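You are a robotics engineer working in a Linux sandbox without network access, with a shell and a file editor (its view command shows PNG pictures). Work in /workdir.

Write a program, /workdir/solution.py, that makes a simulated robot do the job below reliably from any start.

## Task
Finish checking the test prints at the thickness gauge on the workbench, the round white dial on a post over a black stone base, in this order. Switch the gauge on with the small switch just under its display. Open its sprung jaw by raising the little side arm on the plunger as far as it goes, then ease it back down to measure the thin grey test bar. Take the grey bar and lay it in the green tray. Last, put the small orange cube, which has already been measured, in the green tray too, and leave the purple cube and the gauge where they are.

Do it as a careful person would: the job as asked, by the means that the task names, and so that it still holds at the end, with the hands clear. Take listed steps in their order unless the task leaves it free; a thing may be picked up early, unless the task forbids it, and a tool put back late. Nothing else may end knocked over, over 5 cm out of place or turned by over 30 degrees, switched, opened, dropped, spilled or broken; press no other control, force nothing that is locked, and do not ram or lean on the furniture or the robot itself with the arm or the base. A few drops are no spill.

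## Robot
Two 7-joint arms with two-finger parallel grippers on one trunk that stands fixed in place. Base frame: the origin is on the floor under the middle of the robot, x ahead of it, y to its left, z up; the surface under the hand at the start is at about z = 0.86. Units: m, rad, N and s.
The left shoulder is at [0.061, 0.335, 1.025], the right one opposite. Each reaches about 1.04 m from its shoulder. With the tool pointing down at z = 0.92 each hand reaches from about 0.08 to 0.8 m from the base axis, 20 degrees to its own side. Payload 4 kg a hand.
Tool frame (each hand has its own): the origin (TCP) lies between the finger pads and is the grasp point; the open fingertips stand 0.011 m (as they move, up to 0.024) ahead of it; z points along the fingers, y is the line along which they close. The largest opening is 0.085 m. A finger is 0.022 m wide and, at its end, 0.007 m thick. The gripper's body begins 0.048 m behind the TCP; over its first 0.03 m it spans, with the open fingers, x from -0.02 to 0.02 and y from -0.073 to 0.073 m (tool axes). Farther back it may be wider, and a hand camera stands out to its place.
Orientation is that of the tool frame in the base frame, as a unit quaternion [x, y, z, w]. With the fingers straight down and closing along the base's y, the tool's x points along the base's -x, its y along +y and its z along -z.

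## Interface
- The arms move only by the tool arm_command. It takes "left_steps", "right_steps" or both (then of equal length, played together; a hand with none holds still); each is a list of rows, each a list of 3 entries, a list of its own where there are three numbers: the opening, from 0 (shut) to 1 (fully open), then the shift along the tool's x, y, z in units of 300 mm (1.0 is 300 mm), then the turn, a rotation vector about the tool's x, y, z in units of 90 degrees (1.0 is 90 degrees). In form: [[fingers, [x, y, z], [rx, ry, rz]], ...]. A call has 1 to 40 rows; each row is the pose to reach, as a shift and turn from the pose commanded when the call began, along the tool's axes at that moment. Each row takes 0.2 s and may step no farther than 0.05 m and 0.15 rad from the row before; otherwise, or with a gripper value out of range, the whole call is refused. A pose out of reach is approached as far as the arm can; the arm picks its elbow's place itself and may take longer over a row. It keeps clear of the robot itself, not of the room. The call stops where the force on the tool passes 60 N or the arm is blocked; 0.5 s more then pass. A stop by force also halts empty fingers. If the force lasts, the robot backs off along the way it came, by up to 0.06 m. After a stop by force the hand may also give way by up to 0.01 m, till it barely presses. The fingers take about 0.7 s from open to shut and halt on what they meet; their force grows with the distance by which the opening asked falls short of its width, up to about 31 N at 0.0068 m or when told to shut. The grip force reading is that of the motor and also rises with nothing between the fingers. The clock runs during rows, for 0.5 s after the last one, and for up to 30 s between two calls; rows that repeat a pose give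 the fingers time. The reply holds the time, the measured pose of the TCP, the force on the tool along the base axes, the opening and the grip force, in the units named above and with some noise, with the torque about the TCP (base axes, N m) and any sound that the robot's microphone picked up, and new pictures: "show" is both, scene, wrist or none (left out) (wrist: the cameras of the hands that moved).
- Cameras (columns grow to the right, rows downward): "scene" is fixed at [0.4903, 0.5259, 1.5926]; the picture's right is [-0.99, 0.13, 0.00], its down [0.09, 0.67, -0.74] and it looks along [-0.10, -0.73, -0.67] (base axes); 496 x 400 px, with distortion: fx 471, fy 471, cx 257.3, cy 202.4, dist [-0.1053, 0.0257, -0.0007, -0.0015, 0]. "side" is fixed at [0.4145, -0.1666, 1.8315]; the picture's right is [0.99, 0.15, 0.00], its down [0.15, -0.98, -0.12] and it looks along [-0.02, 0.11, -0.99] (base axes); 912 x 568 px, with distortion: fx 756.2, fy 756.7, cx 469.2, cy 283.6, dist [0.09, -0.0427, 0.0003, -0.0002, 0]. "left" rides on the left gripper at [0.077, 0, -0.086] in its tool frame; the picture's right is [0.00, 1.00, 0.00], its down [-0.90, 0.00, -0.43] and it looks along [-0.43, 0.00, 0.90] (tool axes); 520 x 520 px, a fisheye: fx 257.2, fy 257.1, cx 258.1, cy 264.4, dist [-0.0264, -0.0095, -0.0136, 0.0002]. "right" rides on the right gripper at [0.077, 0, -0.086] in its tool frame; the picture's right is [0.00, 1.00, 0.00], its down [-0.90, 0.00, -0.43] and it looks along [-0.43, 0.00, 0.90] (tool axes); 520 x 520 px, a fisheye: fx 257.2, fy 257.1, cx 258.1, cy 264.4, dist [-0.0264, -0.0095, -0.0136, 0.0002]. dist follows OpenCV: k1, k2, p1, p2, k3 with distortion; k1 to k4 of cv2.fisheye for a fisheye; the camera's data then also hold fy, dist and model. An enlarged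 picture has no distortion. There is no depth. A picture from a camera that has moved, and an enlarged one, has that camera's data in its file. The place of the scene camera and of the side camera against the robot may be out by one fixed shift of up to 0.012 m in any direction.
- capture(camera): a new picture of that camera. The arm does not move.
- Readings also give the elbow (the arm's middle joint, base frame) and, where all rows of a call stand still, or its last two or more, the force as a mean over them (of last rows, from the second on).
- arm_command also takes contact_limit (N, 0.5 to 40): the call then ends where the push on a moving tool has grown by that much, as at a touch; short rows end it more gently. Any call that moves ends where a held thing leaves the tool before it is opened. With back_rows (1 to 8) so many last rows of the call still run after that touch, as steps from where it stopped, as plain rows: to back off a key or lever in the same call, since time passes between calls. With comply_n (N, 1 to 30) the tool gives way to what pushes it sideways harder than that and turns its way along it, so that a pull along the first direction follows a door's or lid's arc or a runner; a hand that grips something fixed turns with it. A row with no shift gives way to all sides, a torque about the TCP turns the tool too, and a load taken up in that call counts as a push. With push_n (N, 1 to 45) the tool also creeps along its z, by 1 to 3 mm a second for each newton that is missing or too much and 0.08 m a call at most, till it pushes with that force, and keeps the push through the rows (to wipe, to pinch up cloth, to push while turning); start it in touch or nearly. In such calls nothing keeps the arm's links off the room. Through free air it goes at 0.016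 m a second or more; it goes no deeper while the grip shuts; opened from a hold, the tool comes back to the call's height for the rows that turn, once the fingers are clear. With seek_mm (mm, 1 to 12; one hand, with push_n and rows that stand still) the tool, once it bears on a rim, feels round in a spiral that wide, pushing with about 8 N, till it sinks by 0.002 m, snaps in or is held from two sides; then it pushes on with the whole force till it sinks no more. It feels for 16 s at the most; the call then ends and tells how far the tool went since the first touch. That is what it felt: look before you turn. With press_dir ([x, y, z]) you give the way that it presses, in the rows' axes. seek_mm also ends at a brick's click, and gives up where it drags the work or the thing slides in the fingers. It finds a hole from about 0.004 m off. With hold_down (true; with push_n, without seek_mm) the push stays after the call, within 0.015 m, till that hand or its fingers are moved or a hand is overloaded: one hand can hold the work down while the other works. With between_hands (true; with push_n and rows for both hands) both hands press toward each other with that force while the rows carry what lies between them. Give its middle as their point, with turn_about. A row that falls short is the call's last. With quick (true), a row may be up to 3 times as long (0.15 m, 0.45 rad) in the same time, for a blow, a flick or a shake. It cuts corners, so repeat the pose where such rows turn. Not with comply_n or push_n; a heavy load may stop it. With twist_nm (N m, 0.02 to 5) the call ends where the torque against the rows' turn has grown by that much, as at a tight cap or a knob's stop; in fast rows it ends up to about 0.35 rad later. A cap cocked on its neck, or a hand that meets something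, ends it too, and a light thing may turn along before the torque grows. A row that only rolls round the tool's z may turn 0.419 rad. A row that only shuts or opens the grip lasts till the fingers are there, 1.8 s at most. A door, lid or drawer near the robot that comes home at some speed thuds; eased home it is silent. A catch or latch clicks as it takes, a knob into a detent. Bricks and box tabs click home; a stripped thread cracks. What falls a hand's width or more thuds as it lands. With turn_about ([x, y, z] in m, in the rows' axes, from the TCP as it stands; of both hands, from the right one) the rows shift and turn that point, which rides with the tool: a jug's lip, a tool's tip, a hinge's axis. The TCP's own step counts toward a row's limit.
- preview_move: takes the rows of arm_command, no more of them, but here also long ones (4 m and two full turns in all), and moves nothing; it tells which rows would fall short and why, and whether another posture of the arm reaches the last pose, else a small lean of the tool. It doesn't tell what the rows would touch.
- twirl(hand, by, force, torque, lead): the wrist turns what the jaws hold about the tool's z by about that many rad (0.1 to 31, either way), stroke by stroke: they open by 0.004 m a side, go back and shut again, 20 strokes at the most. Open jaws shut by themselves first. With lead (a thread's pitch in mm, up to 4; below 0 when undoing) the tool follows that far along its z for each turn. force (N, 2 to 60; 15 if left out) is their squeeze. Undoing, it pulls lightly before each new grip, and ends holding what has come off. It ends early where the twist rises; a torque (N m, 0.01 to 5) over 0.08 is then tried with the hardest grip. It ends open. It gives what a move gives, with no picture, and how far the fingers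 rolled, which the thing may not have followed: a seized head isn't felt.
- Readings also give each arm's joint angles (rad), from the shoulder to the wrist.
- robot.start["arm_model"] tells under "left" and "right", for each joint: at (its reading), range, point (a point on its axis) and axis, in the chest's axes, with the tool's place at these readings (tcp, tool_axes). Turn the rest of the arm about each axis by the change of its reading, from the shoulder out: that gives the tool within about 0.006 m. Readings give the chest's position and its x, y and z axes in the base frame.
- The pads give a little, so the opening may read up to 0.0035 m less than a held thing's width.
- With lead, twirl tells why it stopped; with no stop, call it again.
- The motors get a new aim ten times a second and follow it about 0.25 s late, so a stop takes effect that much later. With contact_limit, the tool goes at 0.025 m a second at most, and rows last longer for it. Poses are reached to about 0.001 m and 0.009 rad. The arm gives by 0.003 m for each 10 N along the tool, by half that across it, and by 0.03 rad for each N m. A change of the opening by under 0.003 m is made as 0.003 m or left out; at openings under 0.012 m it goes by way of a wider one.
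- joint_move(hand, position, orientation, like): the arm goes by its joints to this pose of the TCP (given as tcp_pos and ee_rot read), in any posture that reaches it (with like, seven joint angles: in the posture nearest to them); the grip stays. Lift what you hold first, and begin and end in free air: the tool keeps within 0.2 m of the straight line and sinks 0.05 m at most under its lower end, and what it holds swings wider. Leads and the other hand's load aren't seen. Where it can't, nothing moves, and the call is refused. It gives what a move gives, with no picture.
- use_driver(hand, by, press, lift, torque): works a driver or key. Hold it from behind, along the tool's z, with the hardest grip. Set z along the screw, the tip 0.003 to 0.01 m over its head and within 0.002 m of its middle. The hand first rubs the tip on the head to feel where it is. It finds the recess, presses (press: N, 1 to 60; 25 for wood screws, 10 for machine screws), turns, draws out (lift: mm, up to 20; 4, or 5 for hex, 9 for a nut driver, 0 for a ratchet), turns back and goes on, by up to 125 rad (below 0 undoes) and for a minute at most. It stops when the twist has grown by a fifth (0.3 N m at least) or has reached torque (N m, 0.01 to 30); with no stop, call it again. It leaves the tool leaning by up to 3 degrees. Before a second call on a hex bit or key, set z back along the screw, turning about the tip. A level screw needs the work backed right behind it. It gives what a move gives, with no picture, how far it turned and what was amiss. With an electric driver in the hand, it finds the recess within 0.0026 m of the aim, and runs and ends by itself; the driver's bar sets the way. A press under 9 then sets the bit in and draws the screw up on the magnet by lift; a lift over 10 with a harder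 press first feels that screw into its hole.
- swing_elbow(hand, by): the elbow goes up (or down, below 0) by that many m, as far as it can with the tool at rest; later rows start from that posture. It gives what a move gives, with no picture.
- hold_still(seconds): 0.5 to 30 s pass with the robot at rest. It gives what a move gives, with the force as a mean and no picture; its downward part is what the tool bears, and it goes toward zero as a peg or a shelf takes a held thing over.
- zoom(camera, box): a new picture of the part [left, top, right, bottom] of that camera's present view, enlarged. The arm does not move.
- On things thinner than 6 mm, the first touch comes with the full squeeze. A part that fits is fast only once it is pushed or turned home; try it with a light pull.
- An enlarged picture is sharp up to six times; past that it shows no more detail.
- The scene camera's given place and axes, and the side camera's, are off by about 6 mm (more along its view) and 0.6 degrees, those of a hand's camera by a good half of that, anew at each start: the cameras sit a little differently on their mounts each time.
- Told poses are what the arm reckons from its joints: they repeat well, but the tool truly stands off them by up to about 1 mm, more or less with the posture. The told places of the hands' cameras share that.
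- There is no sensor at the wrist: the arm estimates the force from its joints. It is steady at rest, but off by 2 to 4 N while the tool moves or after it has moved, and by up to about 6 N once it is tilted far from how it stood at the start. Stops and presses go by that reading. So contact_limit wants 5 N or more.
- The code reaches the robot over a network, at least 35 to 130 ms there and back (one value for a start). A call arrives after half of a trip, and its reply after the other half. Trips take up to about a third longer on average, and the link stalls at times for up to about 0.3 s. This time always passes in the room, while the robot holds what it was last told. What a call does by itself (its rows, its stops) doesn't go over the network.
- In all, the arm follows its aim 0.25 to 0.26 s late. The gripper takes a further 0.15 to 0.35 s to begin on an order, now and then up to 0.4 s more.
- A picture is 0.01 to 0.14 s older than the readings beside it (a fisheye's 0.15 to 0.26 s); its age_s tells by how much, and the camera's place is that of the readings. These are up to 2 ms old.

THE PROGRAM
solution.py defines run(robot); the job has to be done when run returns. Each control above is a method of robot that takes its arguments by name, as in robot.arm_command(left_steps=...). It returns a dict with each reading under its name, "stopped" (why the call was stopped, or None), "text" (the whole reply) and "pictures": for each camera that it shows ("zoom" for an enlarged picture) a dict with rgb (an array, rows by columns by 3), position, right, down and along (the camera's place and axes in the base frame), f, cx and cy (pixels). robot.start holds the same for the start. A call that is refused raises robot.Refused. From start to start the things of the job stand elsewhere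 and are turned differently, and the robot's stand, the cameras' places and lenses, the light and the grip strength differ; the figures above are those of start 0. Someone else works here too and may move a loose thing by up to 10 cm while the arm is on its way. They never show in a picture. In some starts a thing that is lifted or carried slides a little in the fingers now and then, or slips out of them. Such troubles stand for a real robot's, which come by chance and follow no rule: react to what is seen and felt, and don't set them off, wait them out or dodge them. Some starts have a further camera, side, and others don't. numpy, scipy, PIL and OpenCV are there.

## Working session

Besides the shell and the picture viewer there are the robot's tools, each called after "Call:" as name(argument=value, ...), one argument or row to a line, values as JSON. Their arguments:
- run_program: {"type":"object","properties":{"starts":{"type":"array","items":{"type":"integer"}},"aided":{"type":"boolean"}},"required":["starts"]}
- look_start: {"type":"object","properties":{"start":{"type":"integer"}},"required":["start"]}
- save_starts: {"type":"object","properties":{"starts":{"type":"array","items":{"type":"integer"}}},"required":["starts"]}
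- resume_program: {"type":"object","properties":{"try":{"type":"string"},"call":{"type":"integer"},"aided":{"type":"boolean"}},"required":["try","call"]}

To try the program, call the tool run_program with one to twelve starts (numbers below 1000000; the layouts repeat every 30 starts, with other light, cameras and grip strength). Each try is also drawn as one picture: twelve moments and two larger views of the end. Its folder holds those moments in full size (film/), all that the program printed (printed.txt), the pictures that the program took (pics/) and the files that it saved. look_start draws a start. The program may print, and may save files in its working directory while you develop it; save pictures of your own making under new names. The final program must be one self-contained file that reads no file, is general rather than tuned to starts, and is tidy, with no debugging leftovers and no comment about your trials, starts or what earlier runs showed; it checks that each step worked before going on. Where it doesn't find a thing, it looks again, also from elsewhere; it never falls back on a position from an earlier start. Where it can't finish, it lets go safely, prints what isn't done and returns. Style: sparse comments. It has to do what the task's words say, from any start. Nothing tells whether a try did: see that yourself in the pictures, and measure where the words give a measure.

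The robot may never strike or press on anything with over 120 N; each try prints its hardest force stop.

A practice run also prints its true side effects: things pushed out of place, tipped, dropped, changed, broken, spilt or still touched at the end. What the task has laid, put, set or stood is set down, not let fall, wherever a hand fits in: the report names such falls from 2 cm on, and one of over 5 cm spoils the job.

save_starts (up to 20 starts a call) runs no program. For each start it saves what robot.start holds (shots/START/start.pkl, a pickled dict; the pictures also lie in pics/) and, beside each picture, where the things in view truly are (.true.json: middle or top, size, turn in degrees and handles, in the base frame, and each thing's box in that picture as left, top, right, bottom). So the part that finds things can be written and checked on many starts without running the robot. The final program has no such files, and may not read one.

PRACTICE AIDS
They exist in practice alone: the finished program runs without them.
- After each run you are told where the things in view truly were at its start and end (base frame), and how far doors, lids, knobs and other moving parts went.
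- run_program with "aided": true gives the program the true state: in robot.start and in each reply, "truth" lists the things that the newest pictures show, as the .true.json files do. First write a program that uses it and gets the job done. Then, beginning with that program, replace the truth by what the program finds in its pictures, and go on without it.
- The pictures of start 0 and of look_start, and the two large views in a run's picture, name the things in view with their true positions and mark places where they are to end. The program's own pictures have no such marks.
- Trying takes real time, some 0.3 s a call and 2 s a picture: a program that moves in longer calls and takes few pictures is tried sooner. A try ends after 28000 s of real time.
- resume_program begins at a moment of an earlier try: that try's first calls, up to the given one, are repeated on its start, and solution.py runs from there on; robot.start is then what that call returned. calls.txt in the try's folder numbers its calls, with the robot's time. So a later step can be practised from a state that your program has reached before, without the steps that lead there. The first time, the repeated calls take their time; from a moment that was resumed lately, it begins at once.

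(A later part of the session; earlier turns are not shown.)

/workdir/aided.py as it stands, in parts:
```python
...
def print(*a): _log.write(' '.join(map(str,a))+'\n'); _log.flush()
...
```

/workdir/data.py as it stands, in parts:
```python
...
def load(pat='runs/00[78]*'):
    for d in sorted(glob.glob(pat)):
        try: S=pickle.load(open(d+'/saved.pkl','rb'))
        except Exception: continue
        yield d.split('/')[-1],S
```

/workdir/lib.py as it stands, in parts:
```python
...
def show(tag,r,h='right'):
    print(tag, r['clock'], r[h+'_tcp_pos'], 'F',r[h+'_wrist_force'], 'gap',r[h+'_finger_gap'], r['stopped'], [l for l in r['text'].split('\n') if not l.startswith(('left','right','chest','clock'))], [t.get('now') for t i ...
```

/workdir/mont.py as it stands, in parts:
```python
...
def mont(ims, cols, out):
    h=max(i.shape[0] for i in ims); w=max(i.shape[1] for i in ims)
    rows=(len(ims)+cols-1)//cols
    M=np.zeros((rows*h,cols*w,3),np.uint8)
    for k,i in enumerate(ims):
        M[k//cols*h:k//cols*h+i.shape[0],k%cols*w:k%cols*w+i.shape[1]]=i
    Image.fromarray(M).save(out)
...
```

View /tmp/m.png

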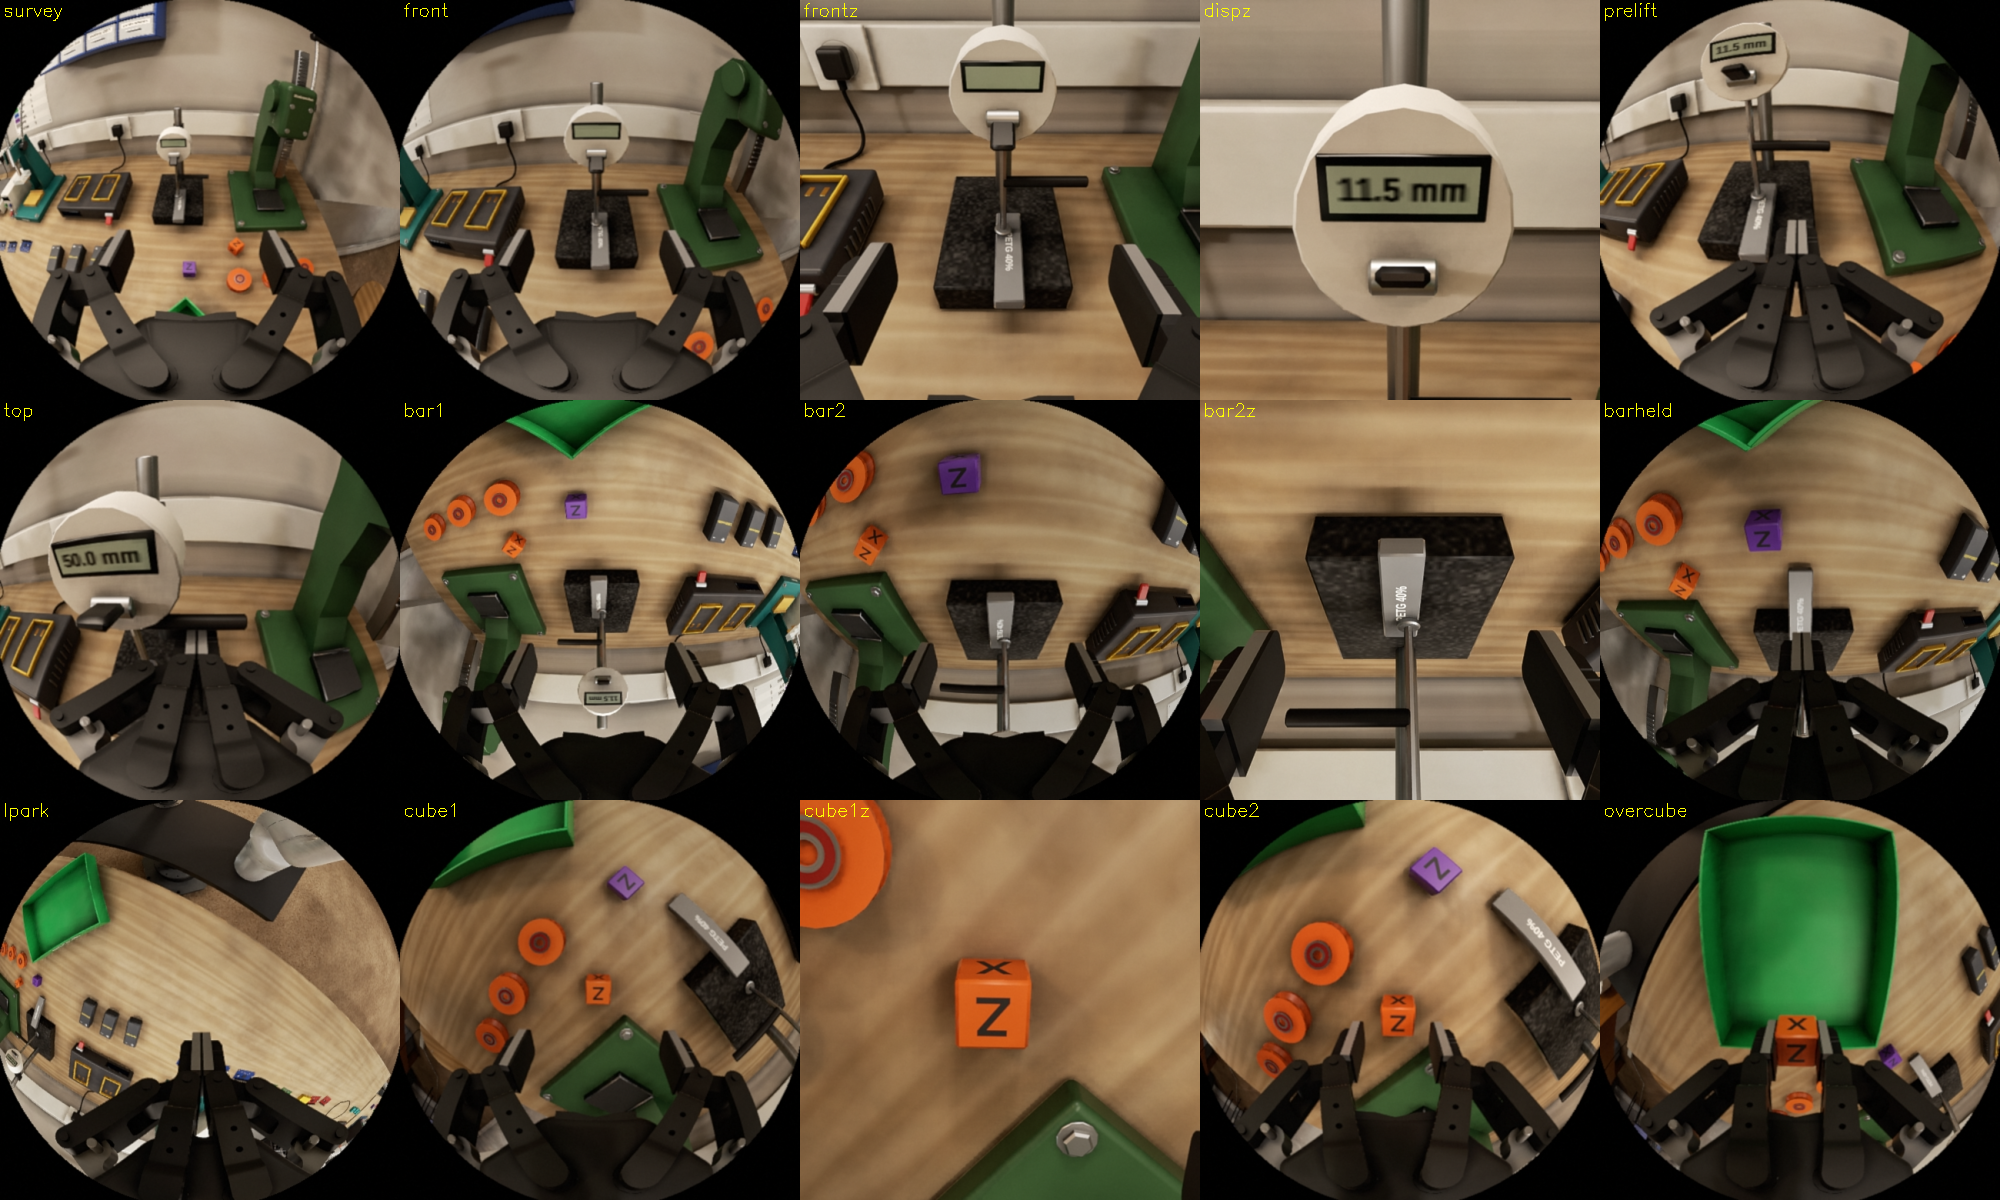

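```bash
cd /workdir && ls && cat aided.py && cat lib.py | head -80 && cat data.py v.py mont.py
```

```text
aided.py
data.py
kin.py
lib.py
mont.py
pics
runs
shots
solution.py
start0
tab.py
v.py
import json
import numpy as np, cv2
from scipy.spatial.transform import Rotation as Rot
BENCH=0.86
_log=open('log.txt','w')
def print(*a): _log.write(' '.join(map(str,a))+'\n'); _log.flush()
UP=np.array([0,0,1.0])
def rad(d): return np.radians(d)
def wrap(a): return (a+np.pi)%(2*np.pi)-np.pi
def heading(a): return np.array([np.cos(a),np.sin(a),0.0])
def project(pic, P):
    P=np.atleast_2d(np.asarray(P,float))-pic['position']
    c=np.stack([P@pic['right'],P@pic['down'],P@pic['along']],1)
    f=pic['f']; fy=pic.get('fy',f); d=pic.get('dist')
    if pic.get('model')=='fisheye':
        r=np.hypot(c[:,0],c[:,1]); th=np.arctan2(r,c[:,2])
        td=th*(1+d[0]*th**2+d[1]*th**4+d[2]*th**6+d[3]*th**8)
        s=td/np.maximum(r,1e-12); x=c[:,0]*s; y=c[:,1]*s
    else:
        x=c[:,0]/c[:,2]; y=c[:,1]/c[:,2]
        if d is not None:
            r2=x*x+y*y; k=1+d[0]*r2+d[1]*r2**2+d[4]*r2**3
            x,y=x*k+2*d[2]*x*y+d[3]*(r2+2*x*x), y*k+d[2]*(r2+2*y*y)+2*d[3]*x*y
    return np.stack([f*x+pic['cx'],fy*y+pic['cy']],1)
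def hanging(yaw,tilt=0.0):
    return Rot.from_euler('ZY',[yaw,np.pi-tilt]).as_matrix()
def level(yaw,pitch):
    return Rot.from_euler('ZYZ',[yaw,np.pi/2+pitch,np.pi]).as_matrix()
class Log:
    def __init__(s,robot):
        s.r=robot; s.start=robot.start; s.Refused=robot.Refused; s.known={}; s.n=0; s.saved=[]
        s.cubes=[]
        s.note(robot.start,'start')
    def note(s,r,name):
        for t in r.get('truth') or []:
            if 'centre' not in t: continue
            n=t['name']
            if n=='test cube':
                if 'orange' not in s.known or 'purple' not in s.known:
                    n='purple' if t['yaw']==-90 else 'orange'
                else:
                    n='purple' if np.linalg.norm(np.subtract(t['centre'],s.known['purple']['centre']))<0.003 else 'orange'
            if n in('drone battery','spool roller','finished sensor board') or 'drawer' in n: continue
            o=s.known.get(n)
            if o and (np.linalg.norm(np.subtract(o['centre'],t['centre']))>0.003 or abs(o.get('tilt',0)-t.get('tilt',0))>2) and 'lifter' not in n and 'switch' not in n:
                print(f'   [{s.n}] moved {n} {o["centre"]} {o.get("yaw")} -> {t["centre"]} {t.get("yaw")} tilt {t.get("tilt")}')
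            s.known[n]=t
        ex=[l for l in (r.get('text') or '').split('\n') if not l.startswith(('left','right','chest','clock')) and name not in('zoom','capture','preview_move')]
        if ex or r.get('stopped'): print(f'   [{s.n}] {name}',r.get('stopped'),ex)
    def __getattr__(s,name):
        def call(**kw):
            r=getattr(s.r,name)(**kw); s.n+=1; s.note(r,name); return r
        return call
class Arm:
    def __init__(s,robot,hand):
        s.robot=robot; s.hand=hand; s.side=1 if hand=='left' else -1; s.grip=1.0
        s.shoulder=np.array([0.061,0.335*s.side,1.025]); s.read(robot.start)
    def read(s,r):
        s.reply=r; s.pos=np.array(r[s.hand+'_tcp_pos']); s.rot=Rot.from_quat(r[s.hand+'_ee_rot']).as_matrix()
        s.force=np.array(r[s.hand+'_wrist_force']); s.gap=r[s.hand+'_finger_gap']; s.q=r[s.hand+'_joint angles']; return r
    def row(s,p,R):
        return [s.grip,(s.rot.T@(p-s.pos)/0.3).tolist(),(Rot.from_matrix(s.rot.T@R).as_rotvec()/(np.pi/2)).tolist()]
    def dense(s,way,step,ang=0.12):
        out=[]; p0,R0=s.pos,s.rot
        for p,R in way:
            w=Rot.from_matrix(R0.T@R).as_rotvec()
            n=max(1,int(np.ceil(max(np.linalg.norm(p-p0)/step,np.linalg.norm(w)/ang))))
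            out+=[(p0+(p-p0)*k/n,R0@Rot.from_rotvec(w*k/n).as_matrix()) for k in range(1,n+1)]
            p0,R0=p,R
        return out
    def follow(s,way,step=0.035,rest=0,**kw):
        path=s.dense(way,step); path+=[path[-1]]*rest
        while path:
            rows=[]
            while path and len(rows)<40 and Rot.from_matrix(s.rot.T@path[0][1]).magnitude()<2.8: rows.append(s.row(*path.pop(0)))
            r=s.read(s.robot.arm_command(**{s.hand+'_steps':rows},**kw))
            if r['stopped']: return False
        ok=np.linalg.norm(s.pos-way[-1][0])<0.006
        if not ok: print('SHORT',s.hand,s.pos-way[-1][0],s.q)
        return ok
    def go(s,p,R=None,**kw): return s.follow([(np.array(p,float),s.rot if R is None else R)],**kw)
    def shift(s,d,**kw): return s.go(s.pos+d,**kw)
    def fingers(s,gap):
        s.grip=min(1.0,gap/0.085)
        s.read(s.robot.arm_command(**{s.hand+'_steps':[[s.grip,[0,0,0],[0,0,0]]]*3}))
    def azimuth(s,p): return np.arctan2(p[1]-s.shoulder[1],p[0]-s.shoulder[0])
    def unwound(s,p,yaw):
        a=s.azimuth(p); return a+s.side*((s.side*(yaw-a)+rad(5))%(2*np.pi)-rad(5))
    def swing(s,p,yaw,tilt,frm=None):
        p0,R0=frm or (s.pos,s.rot)
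        y0=s.unwound(p0,np.arctan2(-R0[0,1],R0[1,1])); t0=np.arctan2(-R0[2,0],-R0[2,2]); y1=s.unwound(p,yaw)
        n=int(abs(y1-y0)/0.8)+1
        return [(p0+(p-p0)*k/n,hanging(y0+(y1-y0)*k/n,t0+(tilt-t0)*k/n)) for k in range(1,n+1)]
    def reaches(s,way):
        rows=[s.row(*w) for w in s.dense(way,0.12,0.5)]
        t=s.robot.preview_move(**{s.hand+'_steps':rows})['text']
        if 'every row' not in t: print('     preview',t[:170])
        return 'every row' in t
    def comfy(s,p,yaw,tilt):
        d=np.linalg.norm(p-0.31*hanging(yaw,tilt)[:,2]-s.shoulder)
        turn=s.side*(s.unwound(p,yaw)-s.azimuth(p))
        return 0.30<d<0.715 and rad(15)<turn<rad(345)
    def joints(s,p,R,like):
        s.read(s.robot.joint_move(hand=s.hand,position=list(map(float,p)),orientation=Rot.from_matrix(R).as_quat().tolist(),like=like))
        print('joints',s.q)
    def look(s,tag):
        pic=s.robot.capture(camera=s.hand)['pictures'][s.hand]; s.robot.saved.append((tag,pic,dict(s.robot.known),s.pos,s.rot,s.gap)); s.pic=pic; return pic
    def zoom(s,tag,P,half):
        u,v=project(s.pic,P)[0]
        pic=s.robot.zoom(camera=s.hand,box=[int(u-half),int(v-half),int(u+half),int(v+half)])['pictures']['zoom']; s.robot.saved.append((tag,pic,dict(s.robot.known),s.pos,s.rot,s.gap)); return pic

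def run(robot):
    robot=Log(robot)
    try: job(robot)
    finally:
        import pickle; pickle.dump(robot.saved,open('saved.pkl','wb'))
def job(robot):
    K=robot.known
    L=Arm(robot,'left'); R=Arm(robot,'right')
    L.go([0.36,0.26,1.2],hanging(0)); L.look('park')
    R.go([0.38,-0.17,1.2],hanging(0))
    R.joints([0.54,-0.13,1.15],level(rad(20),rad(5)),[0.5,0.1,0,2.2,-0.2,-0.7,0.2])
    R.go([0.48,-0.07,1.13],level(0,rad(20))); print(R.q); R.look('survey')
    def G(x,y,z):
        c=K['thickness gauge lifter']['centre']; return np.array([c[0]+x,c[1]+0.021+y,BENCH+z])
    T=level(0,rad(15)); tip=T@[0.011,0,0.024]
    R.go(G(-0.14,0,0.17),T); R.look('front'); R.zoom('frontz',G(-0.03,0,0.115),130)
    R.fingers(0)
    R.follow([(G(-0.07,0,0.145)-tip,T),(G(-0.029,0,0.145)-tip,T)],step=0.012)
    R.go(G(-0.029,0,0.170)-tip,T,step=0.002,contact_limit=20); print('switch',R.force)
    R.follow([(G(-0.035,0,0.16)-tip,T),(G(-0.10,0,0.16)-tip,T)],step=0.015)
    R.look('disp'); R.zoom('dispz',G(-0.015,0,0.186),70)
    R.go(G(-0.07,-0.04,0.088)-tip,T); R.look('prelift')
    R.go(G(0.012,-0.04,0.088)-tip,T,step=0.012,rest=2); f0=R.force[2]
    R.go(G(0.012,-0.04,0.1335)-tip,T,step=0.002,rest=3,contact_limit=20); f1=R.force[2]; z1=R.pos[2]; print('lift',f0,f1,z1)
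    for k in range(10):
        R.shift(UP*0.001,rest=3)
        print('   ',k,round(R.pos[2]-z1,4),R.force)
        if f1-R.force[2]>4: break
    R.look('top')
    R.go(G(0.012,-0.04,0.088)-tip,T,step=0.002,rest=5)
    R.go(G(-0.07,-0.04,0.088)-tip,T,step=0.015)
    R.go(G(-0.14,0,0.17),T); R.fingers(1); R.look('after'); R.zoom('afterz',G(-0.03,0,0.115),130)
    R.go([0.54,-0.13,1.15],level(rad(20),rad(5)))
    R.joints([0.38,-0.17,1.2],hanging(0),[0.47,0.1,0,1.3,0,1.75,2.65])
    R.look('rdown')
    R.go([0.33,-0.33,1.18],hanging(rad(-30))); R.look('rpark')
    # bar
    def truth(n):
        t=K[n]; return np.array(t['centre']),rad(t['yaw'])
    def tray_spots(kind,arm,tilt,zoff,other):
        c,a=truth('done tray'); e1,e2=heading(a),heading(a+np.pi/2); out=[]
        y0=np.arctan2(-arm.rot[0,1],arm.rot[1,1])
        for u in np.arange(-0.06,0.061,0.015):
            for v in np.arange(-0.045,0.046,0.015):
                for yaw in a+rad(np.arange(0,360,15)):
                    m=c+u*e1+v*e2; m[2]=BENCH+0.003+zoff
                    f,sd=heading(yaw),heading(yaw+np.pi/2)
                    p=m-f*(0.045 if kind=='bar' else 0.023*np.sin(tilt))
                    pts=[p+sd*0.045+f*0.012,p-sd*0.045+f*0.012,p+sd*0.045-f*0.025,p-sd*0.045-f*0.025]
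                    if kind=='bar': pts+=[m+f*0.05+sd*0.012,m+f*0.05-sd*0.012]
                    pts=np.array(pts)-c
                    room=min((0.114-abs(pts@e1)).min(),(0.084-abs(pts@e2)).min())
                    if other is not None:
                        oc,oa=other; q=np.array([p+sd*k for k in(-0.035,0,0.035)])-oc
                        room=min(room,np.hypot(np.maximum(abs(q@heading(oa))-0.05,0),np.maximum(abs(q@heading(oa+np.pi/2))-0.012,0)).min()-0.018)
                    if room>0.01 and arm.comfy(p,yaw,tilt) and arm.comfy(p+UP*0.1,yaw,tilt):
                        out.append((-min(room,0.025)+0.004*abs(arm.unwound(p,yaw)-arm.unwound(arm.pos,y0)),p,yaw))
        return sorted(out,key=lambda o:o[0])
    def place(kind,arm,tilt,zoff,other):
        for cost,p,yaw in tray_spots(kind,arm,tilt,zoff,other)[:60:3]:
            over=np.r_[p[:2],arm.pos[2]]; way=arm.swing(over,yaw,tilt)
            if arm.reaches(way+[(p,hanging(yaw,tilt))]): break
        else: print('NO PLACE'); return
        ok=arm.follow(way,step=0.025); print('carried',ok,arm.gap,np.degrees(yaw),arm.q); arm.look('over'+kind); robot.capture(camera='scene')
        if not ok or arm.gap<0.01: return
        arm.go(p+UP*0.02,hanging(yaw,tilt),step=0.015); print('low',arm.gap)
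        arm.go(p+UP*0.0005,hanging(yaw,tilt),step=0.003,contact_limit=6,rest=1); print('set',arm.force,arm.gap,arm.pos-p)
        arm.look('set'+kind)
        arm.fingers(0.042); arm.shift(UP*0.1); arm.fingers(1); arm.shift(UP*0.06); arm.look('placed'+kind)
    tilt=rad(28); Tb=hanging(0,tilt)
    c,a=truth('printed test bar'); p=c+[-0.045,0,0.022]
    L.follow(L.swing(p+[-0.10,0,0.14],0,tilt)); L.look('bar1')
    L.go(p+[-0.03,0,0.05],Tb); L.look('bar2'); L.zoom('bar2z',c,120); print(L.q)
    c,a=truth('printed test bar'); p=c+[-0.045,0,0.022]
    L.fingers(0.045); L.go(p,Tb,step=0.012); L.fingers(0); print('grip',L.gap,L.reply['left_grasp_force']); L.look('bargrip')
    L.shift(np.array([-0.045,0,0]),step=0.004); 
    L.shift(np.array([-0.05,0,0.07]),step=0.02); print('lifted',L.gap); L.look('barheld')
    place('bar',L,tilt,0.028,None)
    L.go(np.r_[L.pos[:2],1.12]); L.follow(L.swing(np.array([0.33,0.33,1.18]),rad(30),0)); L.look('lpark')
    R.look('rpark2')
    c,a=truth('orange'); tc=truth('done tray')[0]
    opts=[]
    for arm in (L,R):
        for tilt in rad([0,15,25]):
            for k in range(4):
                yaw=wrap(a+k*np.pi/2); p=np.r_[c[:2],BENCH+0.026]-heading(yaw)*0.013*np.tan(tilt)
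                if abs(yaw)<rad(110) and arm.comfy(p,yaw,tilt) and arm.comfy(p+UP*0.09,yaw,tilt):
                    oc=truth('purple')[0]; sd=heading(yaw+np.pi/2)
                    room=min(np.linalg.norm((c+sd*k-oc)[:2]) for k in(-0.03,0.03))-0.03
                    opts.append((-min(room,0.02)*30+tilt+0.1*abs(yaw)+np.linalg.norm((tc-arm.shoulder)[:2])+np.linalg.norm((c-arm.shoulder)[:2]),arm,p,yaw,tilt))
    for cost,arm,p,yaw,tilt in sorted(opts,key=lambda o:o[0]):
        way=arm.swing(p+UP*0.09,yaw,tilt)
        if arm.reaches(way+[(p,hanging(yaw,tilt))]): break
    print('cube by',arm.hand,np.degrees([yaw,tilt]))
    arm.follow(way); arm.look('cube1'); arm.zoom('cube1z',c,80); print(arm.q)
    c2,a2=truth('orange')
    if np.linalg.norm(c2-c)>0.003:
        yaw=yaw+wrap(4*(a2-yaw))/4; p=np.r_[c2[:2],BENCH+0.026]-heading(yaw)*0.013*np.tan(tilt); arm.go(p+UP*0.09,hanging(yaw,tilt))
    arm.fingers(0.045); arm.go(p+UP*0.035,hanging(yaw,tilt),step=0.02); arm.look('cube2')
    arm.go(p,hanging(yaw,tilt),step=0.01); arm.fingers(0); print('grip',arm.gap)
    arm.shift(UP*0.10,step=0.02); print('lifted',arm.gap); arm.look('cubeheld')
    place('cube',arm,tilt,0.026,truth('printed test bar'))
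    robot.capture(camera='scene')
import numpy as np, cv2, pickle
from scipy.spatial.transform import Rotation as Rot

def project(pic, P):
    P=np.atleast_2d(np.asarray(P,float))-pic['position']
    c=np.stack([P@pic['right'],P@pic['down'],P@pic['along']],1)
    f=pic['f']; fy=pic.get('fy',f); d=pic.get('dist')
    if pic.get('model')=='fisheye':
        r=np.hypot(c[:,0],c[:,1]); th=np.arctan2(r,c[:,2])
        td=th*(1+d[0]*th**2+d[1]*th**4+d[2]*th**6+d[3]*th**8)
        s=td/np.maximum(r,1e-12); x=c[:,0]*s; y=c[:,1]*s
    else:
        x=c[:,0]/c[:,2]; y=c[:,1]/c[:,2]
        if d is not None:
            r2=x*x+y*y; k=1+d[0]*r2+d[1]*r2**2+d[4]*r2**3
            x,y=x*k+2*d[2]*x*y+d[3]*(r2+2*x*x), y*k+d[2]*(r2+2*y*y)+2*d[3]*x*y
    return np.stack([f*x+pic['cx'],fy*y+pic['cy']],1)

def frame(z, xhint):
    z=np.asarray(z,float); z=z/np.linalg.norm(z)
    x=np.asarray(xhint,float); x=x-z*(x@z); x/=np.linalg.norm(x)
    return np.stack([x,np.cross(z,x),z],1)

class Arm:
    def __init__(s, robot, hand):
        s.r=robot; s.h=hand; s.last=robot.start
        s.p=np.array(s.last[hand+'_tcp_pos']); s.R=Rot.from_quat(s.last[hand+'_ee_rot']).as_matrix(); s.g=1.0
    def sync(s):
        s.p=np.array(s.last[s.h+'_tcp_pos']); s.R=Rot.from_quat(s.last[s.h+'_ee_rot']).as_matrix()
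    def rows(s,p,R,g,step=0.04,ang=0.13,n=None):
        d=s.R.T@(np.asarray(p)-s.p); w=Rot.from_matrix(s.R.T@R).as_rotvec()
        n=n or max(1,int(np.ceil(max(np.linalg.norm(d)/step,np.linalg.norm(w)/ang))))
        return [[g,list(d*k/n/0.3),list(w*k/n/(np.pi/2))] for k in range(1,n+1)]
    def move(s,p=None,R=None,g=None,step=0.04,ang=0.13,hold=0,**kw):
        p=s.p if p is None else np.asarray(p,float); R=s.R if R is None else R; g=s.g if g is None else g
        rows=s.rows(p,R,g,step,ang); rows+=[rows[-1]]*hold
        s.last=s.r.arm_command(**{s.h+'_steps':rows},**kw)
        s.g=g
        s.sync()
        if not s.last['stopped']:
            if np.linalg.norm(s.p-p)<0.012 and Rot.from_matrix(s.R.T@R).magnitude()<0.06: s.p=p; s.R=R
            else: print('SHORT',s.p-p,Rot.from_matrix(s.R.T@R).magnitude())
        return s.last
    def joint(s,p,R,**kw):
        s.last=s.r.joint_move(hand=s.h,position=list(map(float,p)),orientation=list(map(float,Rot.from_matrix(R).as_quat())),**kw)
        s.sync(); return s.last
    def zoom_at(s,cam,pic,P,half):
        u,v=project(pic,P)[0]
        return s.r.zoom(camera=cam,box=[int(u-half),int(v-half),int(u+half),int(v+half)])

def show(tag,r,h='right'):
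    print(tag, r['clock'], r[h+'_tcp_pos'], 'F',r[h+'_wrist_force'], 'gap',r[h+'_finger_gap'], r['stopped'], [l for l in r['text'].split('\n') if not l.startswith(('left','right','chest','clock'))], [t.get('now') for t in (r.get('truth') or []) if 'gauge ' in t['name']])
import pickle,glob,numpy as np
def load(pat='runs/00[78]*'):
    for d in sorted(glob.glob(pat)):
        try: S=pickle.load(open(d+'/saved.pkl','rb'))
        except Exception: continue
        yield d.split('/')[-1],S
import sys, numpy as np, cv2
from PIL import Image
from mont import mont
# v.py scale cols files...
sc=float(sys.argv[1]); cols=int(sys.argv[2])
ims=[]
for f in sys.argv[3:]:
    i=np.array(Image.open(f).convert('RGB'))
    i=cv2.resize(i,None,fx=sc,fy=sc,interpolation=cv2.INTER_CUBIC if sc>=1 else cv2.INTER_AREA)
    lab='/'.join(f.split('/')[-3:]).replace('pics/','').replace('.png','')
    cv2.putText(i,lab,(3,14),0,0.45,(255,255,0),1)
    ims.append(i)
mont(ims,cols,'/tmp/m.png')
import sys, pickle, numpy as np, cv2
from PIL import Image
def mont(ims, cols, out):
    h=max(i.shape[0] for i in ims); w=max(i.shape[1] for i in ims)
    rows=(len(ims)+cols-1)//cols
    M=np.zeros((rows*h,cols*w,3),np.uint8)
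    for k,i in enumerate(ims):
        M[k//cols*h:k//cols*h+i.shape[0],k%cols*w:k%cols*w+i.shape[1]]=i
    Image.fromarray(M).save(out)
if __name__=='__main__':
    cam=sys.argv[1]; a,b=int(sys.argv[2]),int(sys.argv[3]); cols=int(sys.argv[4])
    ims=[]
    for s in range(a,b):
        d=pickle.load(open(f'shots/{s}/start.pkl','rb'))
        i=d['pictures'][cam]['rgb'].copy()
        cv2.putText(i,str(s),(5,25),0,0.9,(255,255,0),2)
        ims.append(i)
    mont(ims,cols,'/tmp/m.png')
```

```bash
cd /workdir && cat > show.py <<'E'
import sys,cv2,numpy as np
from data import load
from mont import mont
# show.py pat tags scale cols
pat,tags,sc,cols=sys.argv[1],sys.argv[2].split(','),float(sys.argv[3]),int(sys.argv[4])
ims=[]
for name,S in load(pat):
    for tag,pic,K,p,R,g in S:
        if tag in tags:
            i=cv2.resize(np.ascontiguousarray(pic['rgb']),None,fx=sc,fy=sc,interpolation=cv2.INTER_AREA if sc<1 else cv2.INTER_CUBIC)
            cv2.putText(i,name[-8:]+' '+tag,(3,14),0,0.45,(255,255,0),1); ims.append(i)
mont(ims,cols,'/tmp/m.png'); print(len(ims),ims[0].shape)
E
ls runs; python show.py 'runs/007*' park,survey,front,frontz,dispz,bar1 0.75 4; python v.py 1.4 2 start0/pics/000_scene.png shots/7/pics/*scene.png >/dev/null; cp /tmp/m.png /tmp/m2.png; python show.py 'runs/007*' park,survey,front,frontz,dispz,bar1 0.75 4
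```

```text
003_start0
004_start0
005_start0
006_start0
007_start1
007_start22
008_start15
008_start17
008_start2
008_start24
008_start25
008_start28
008_start3
008_start5
008_start7
008_start9
12 (390, 390, 3)
12 (390, 390, 3)
```

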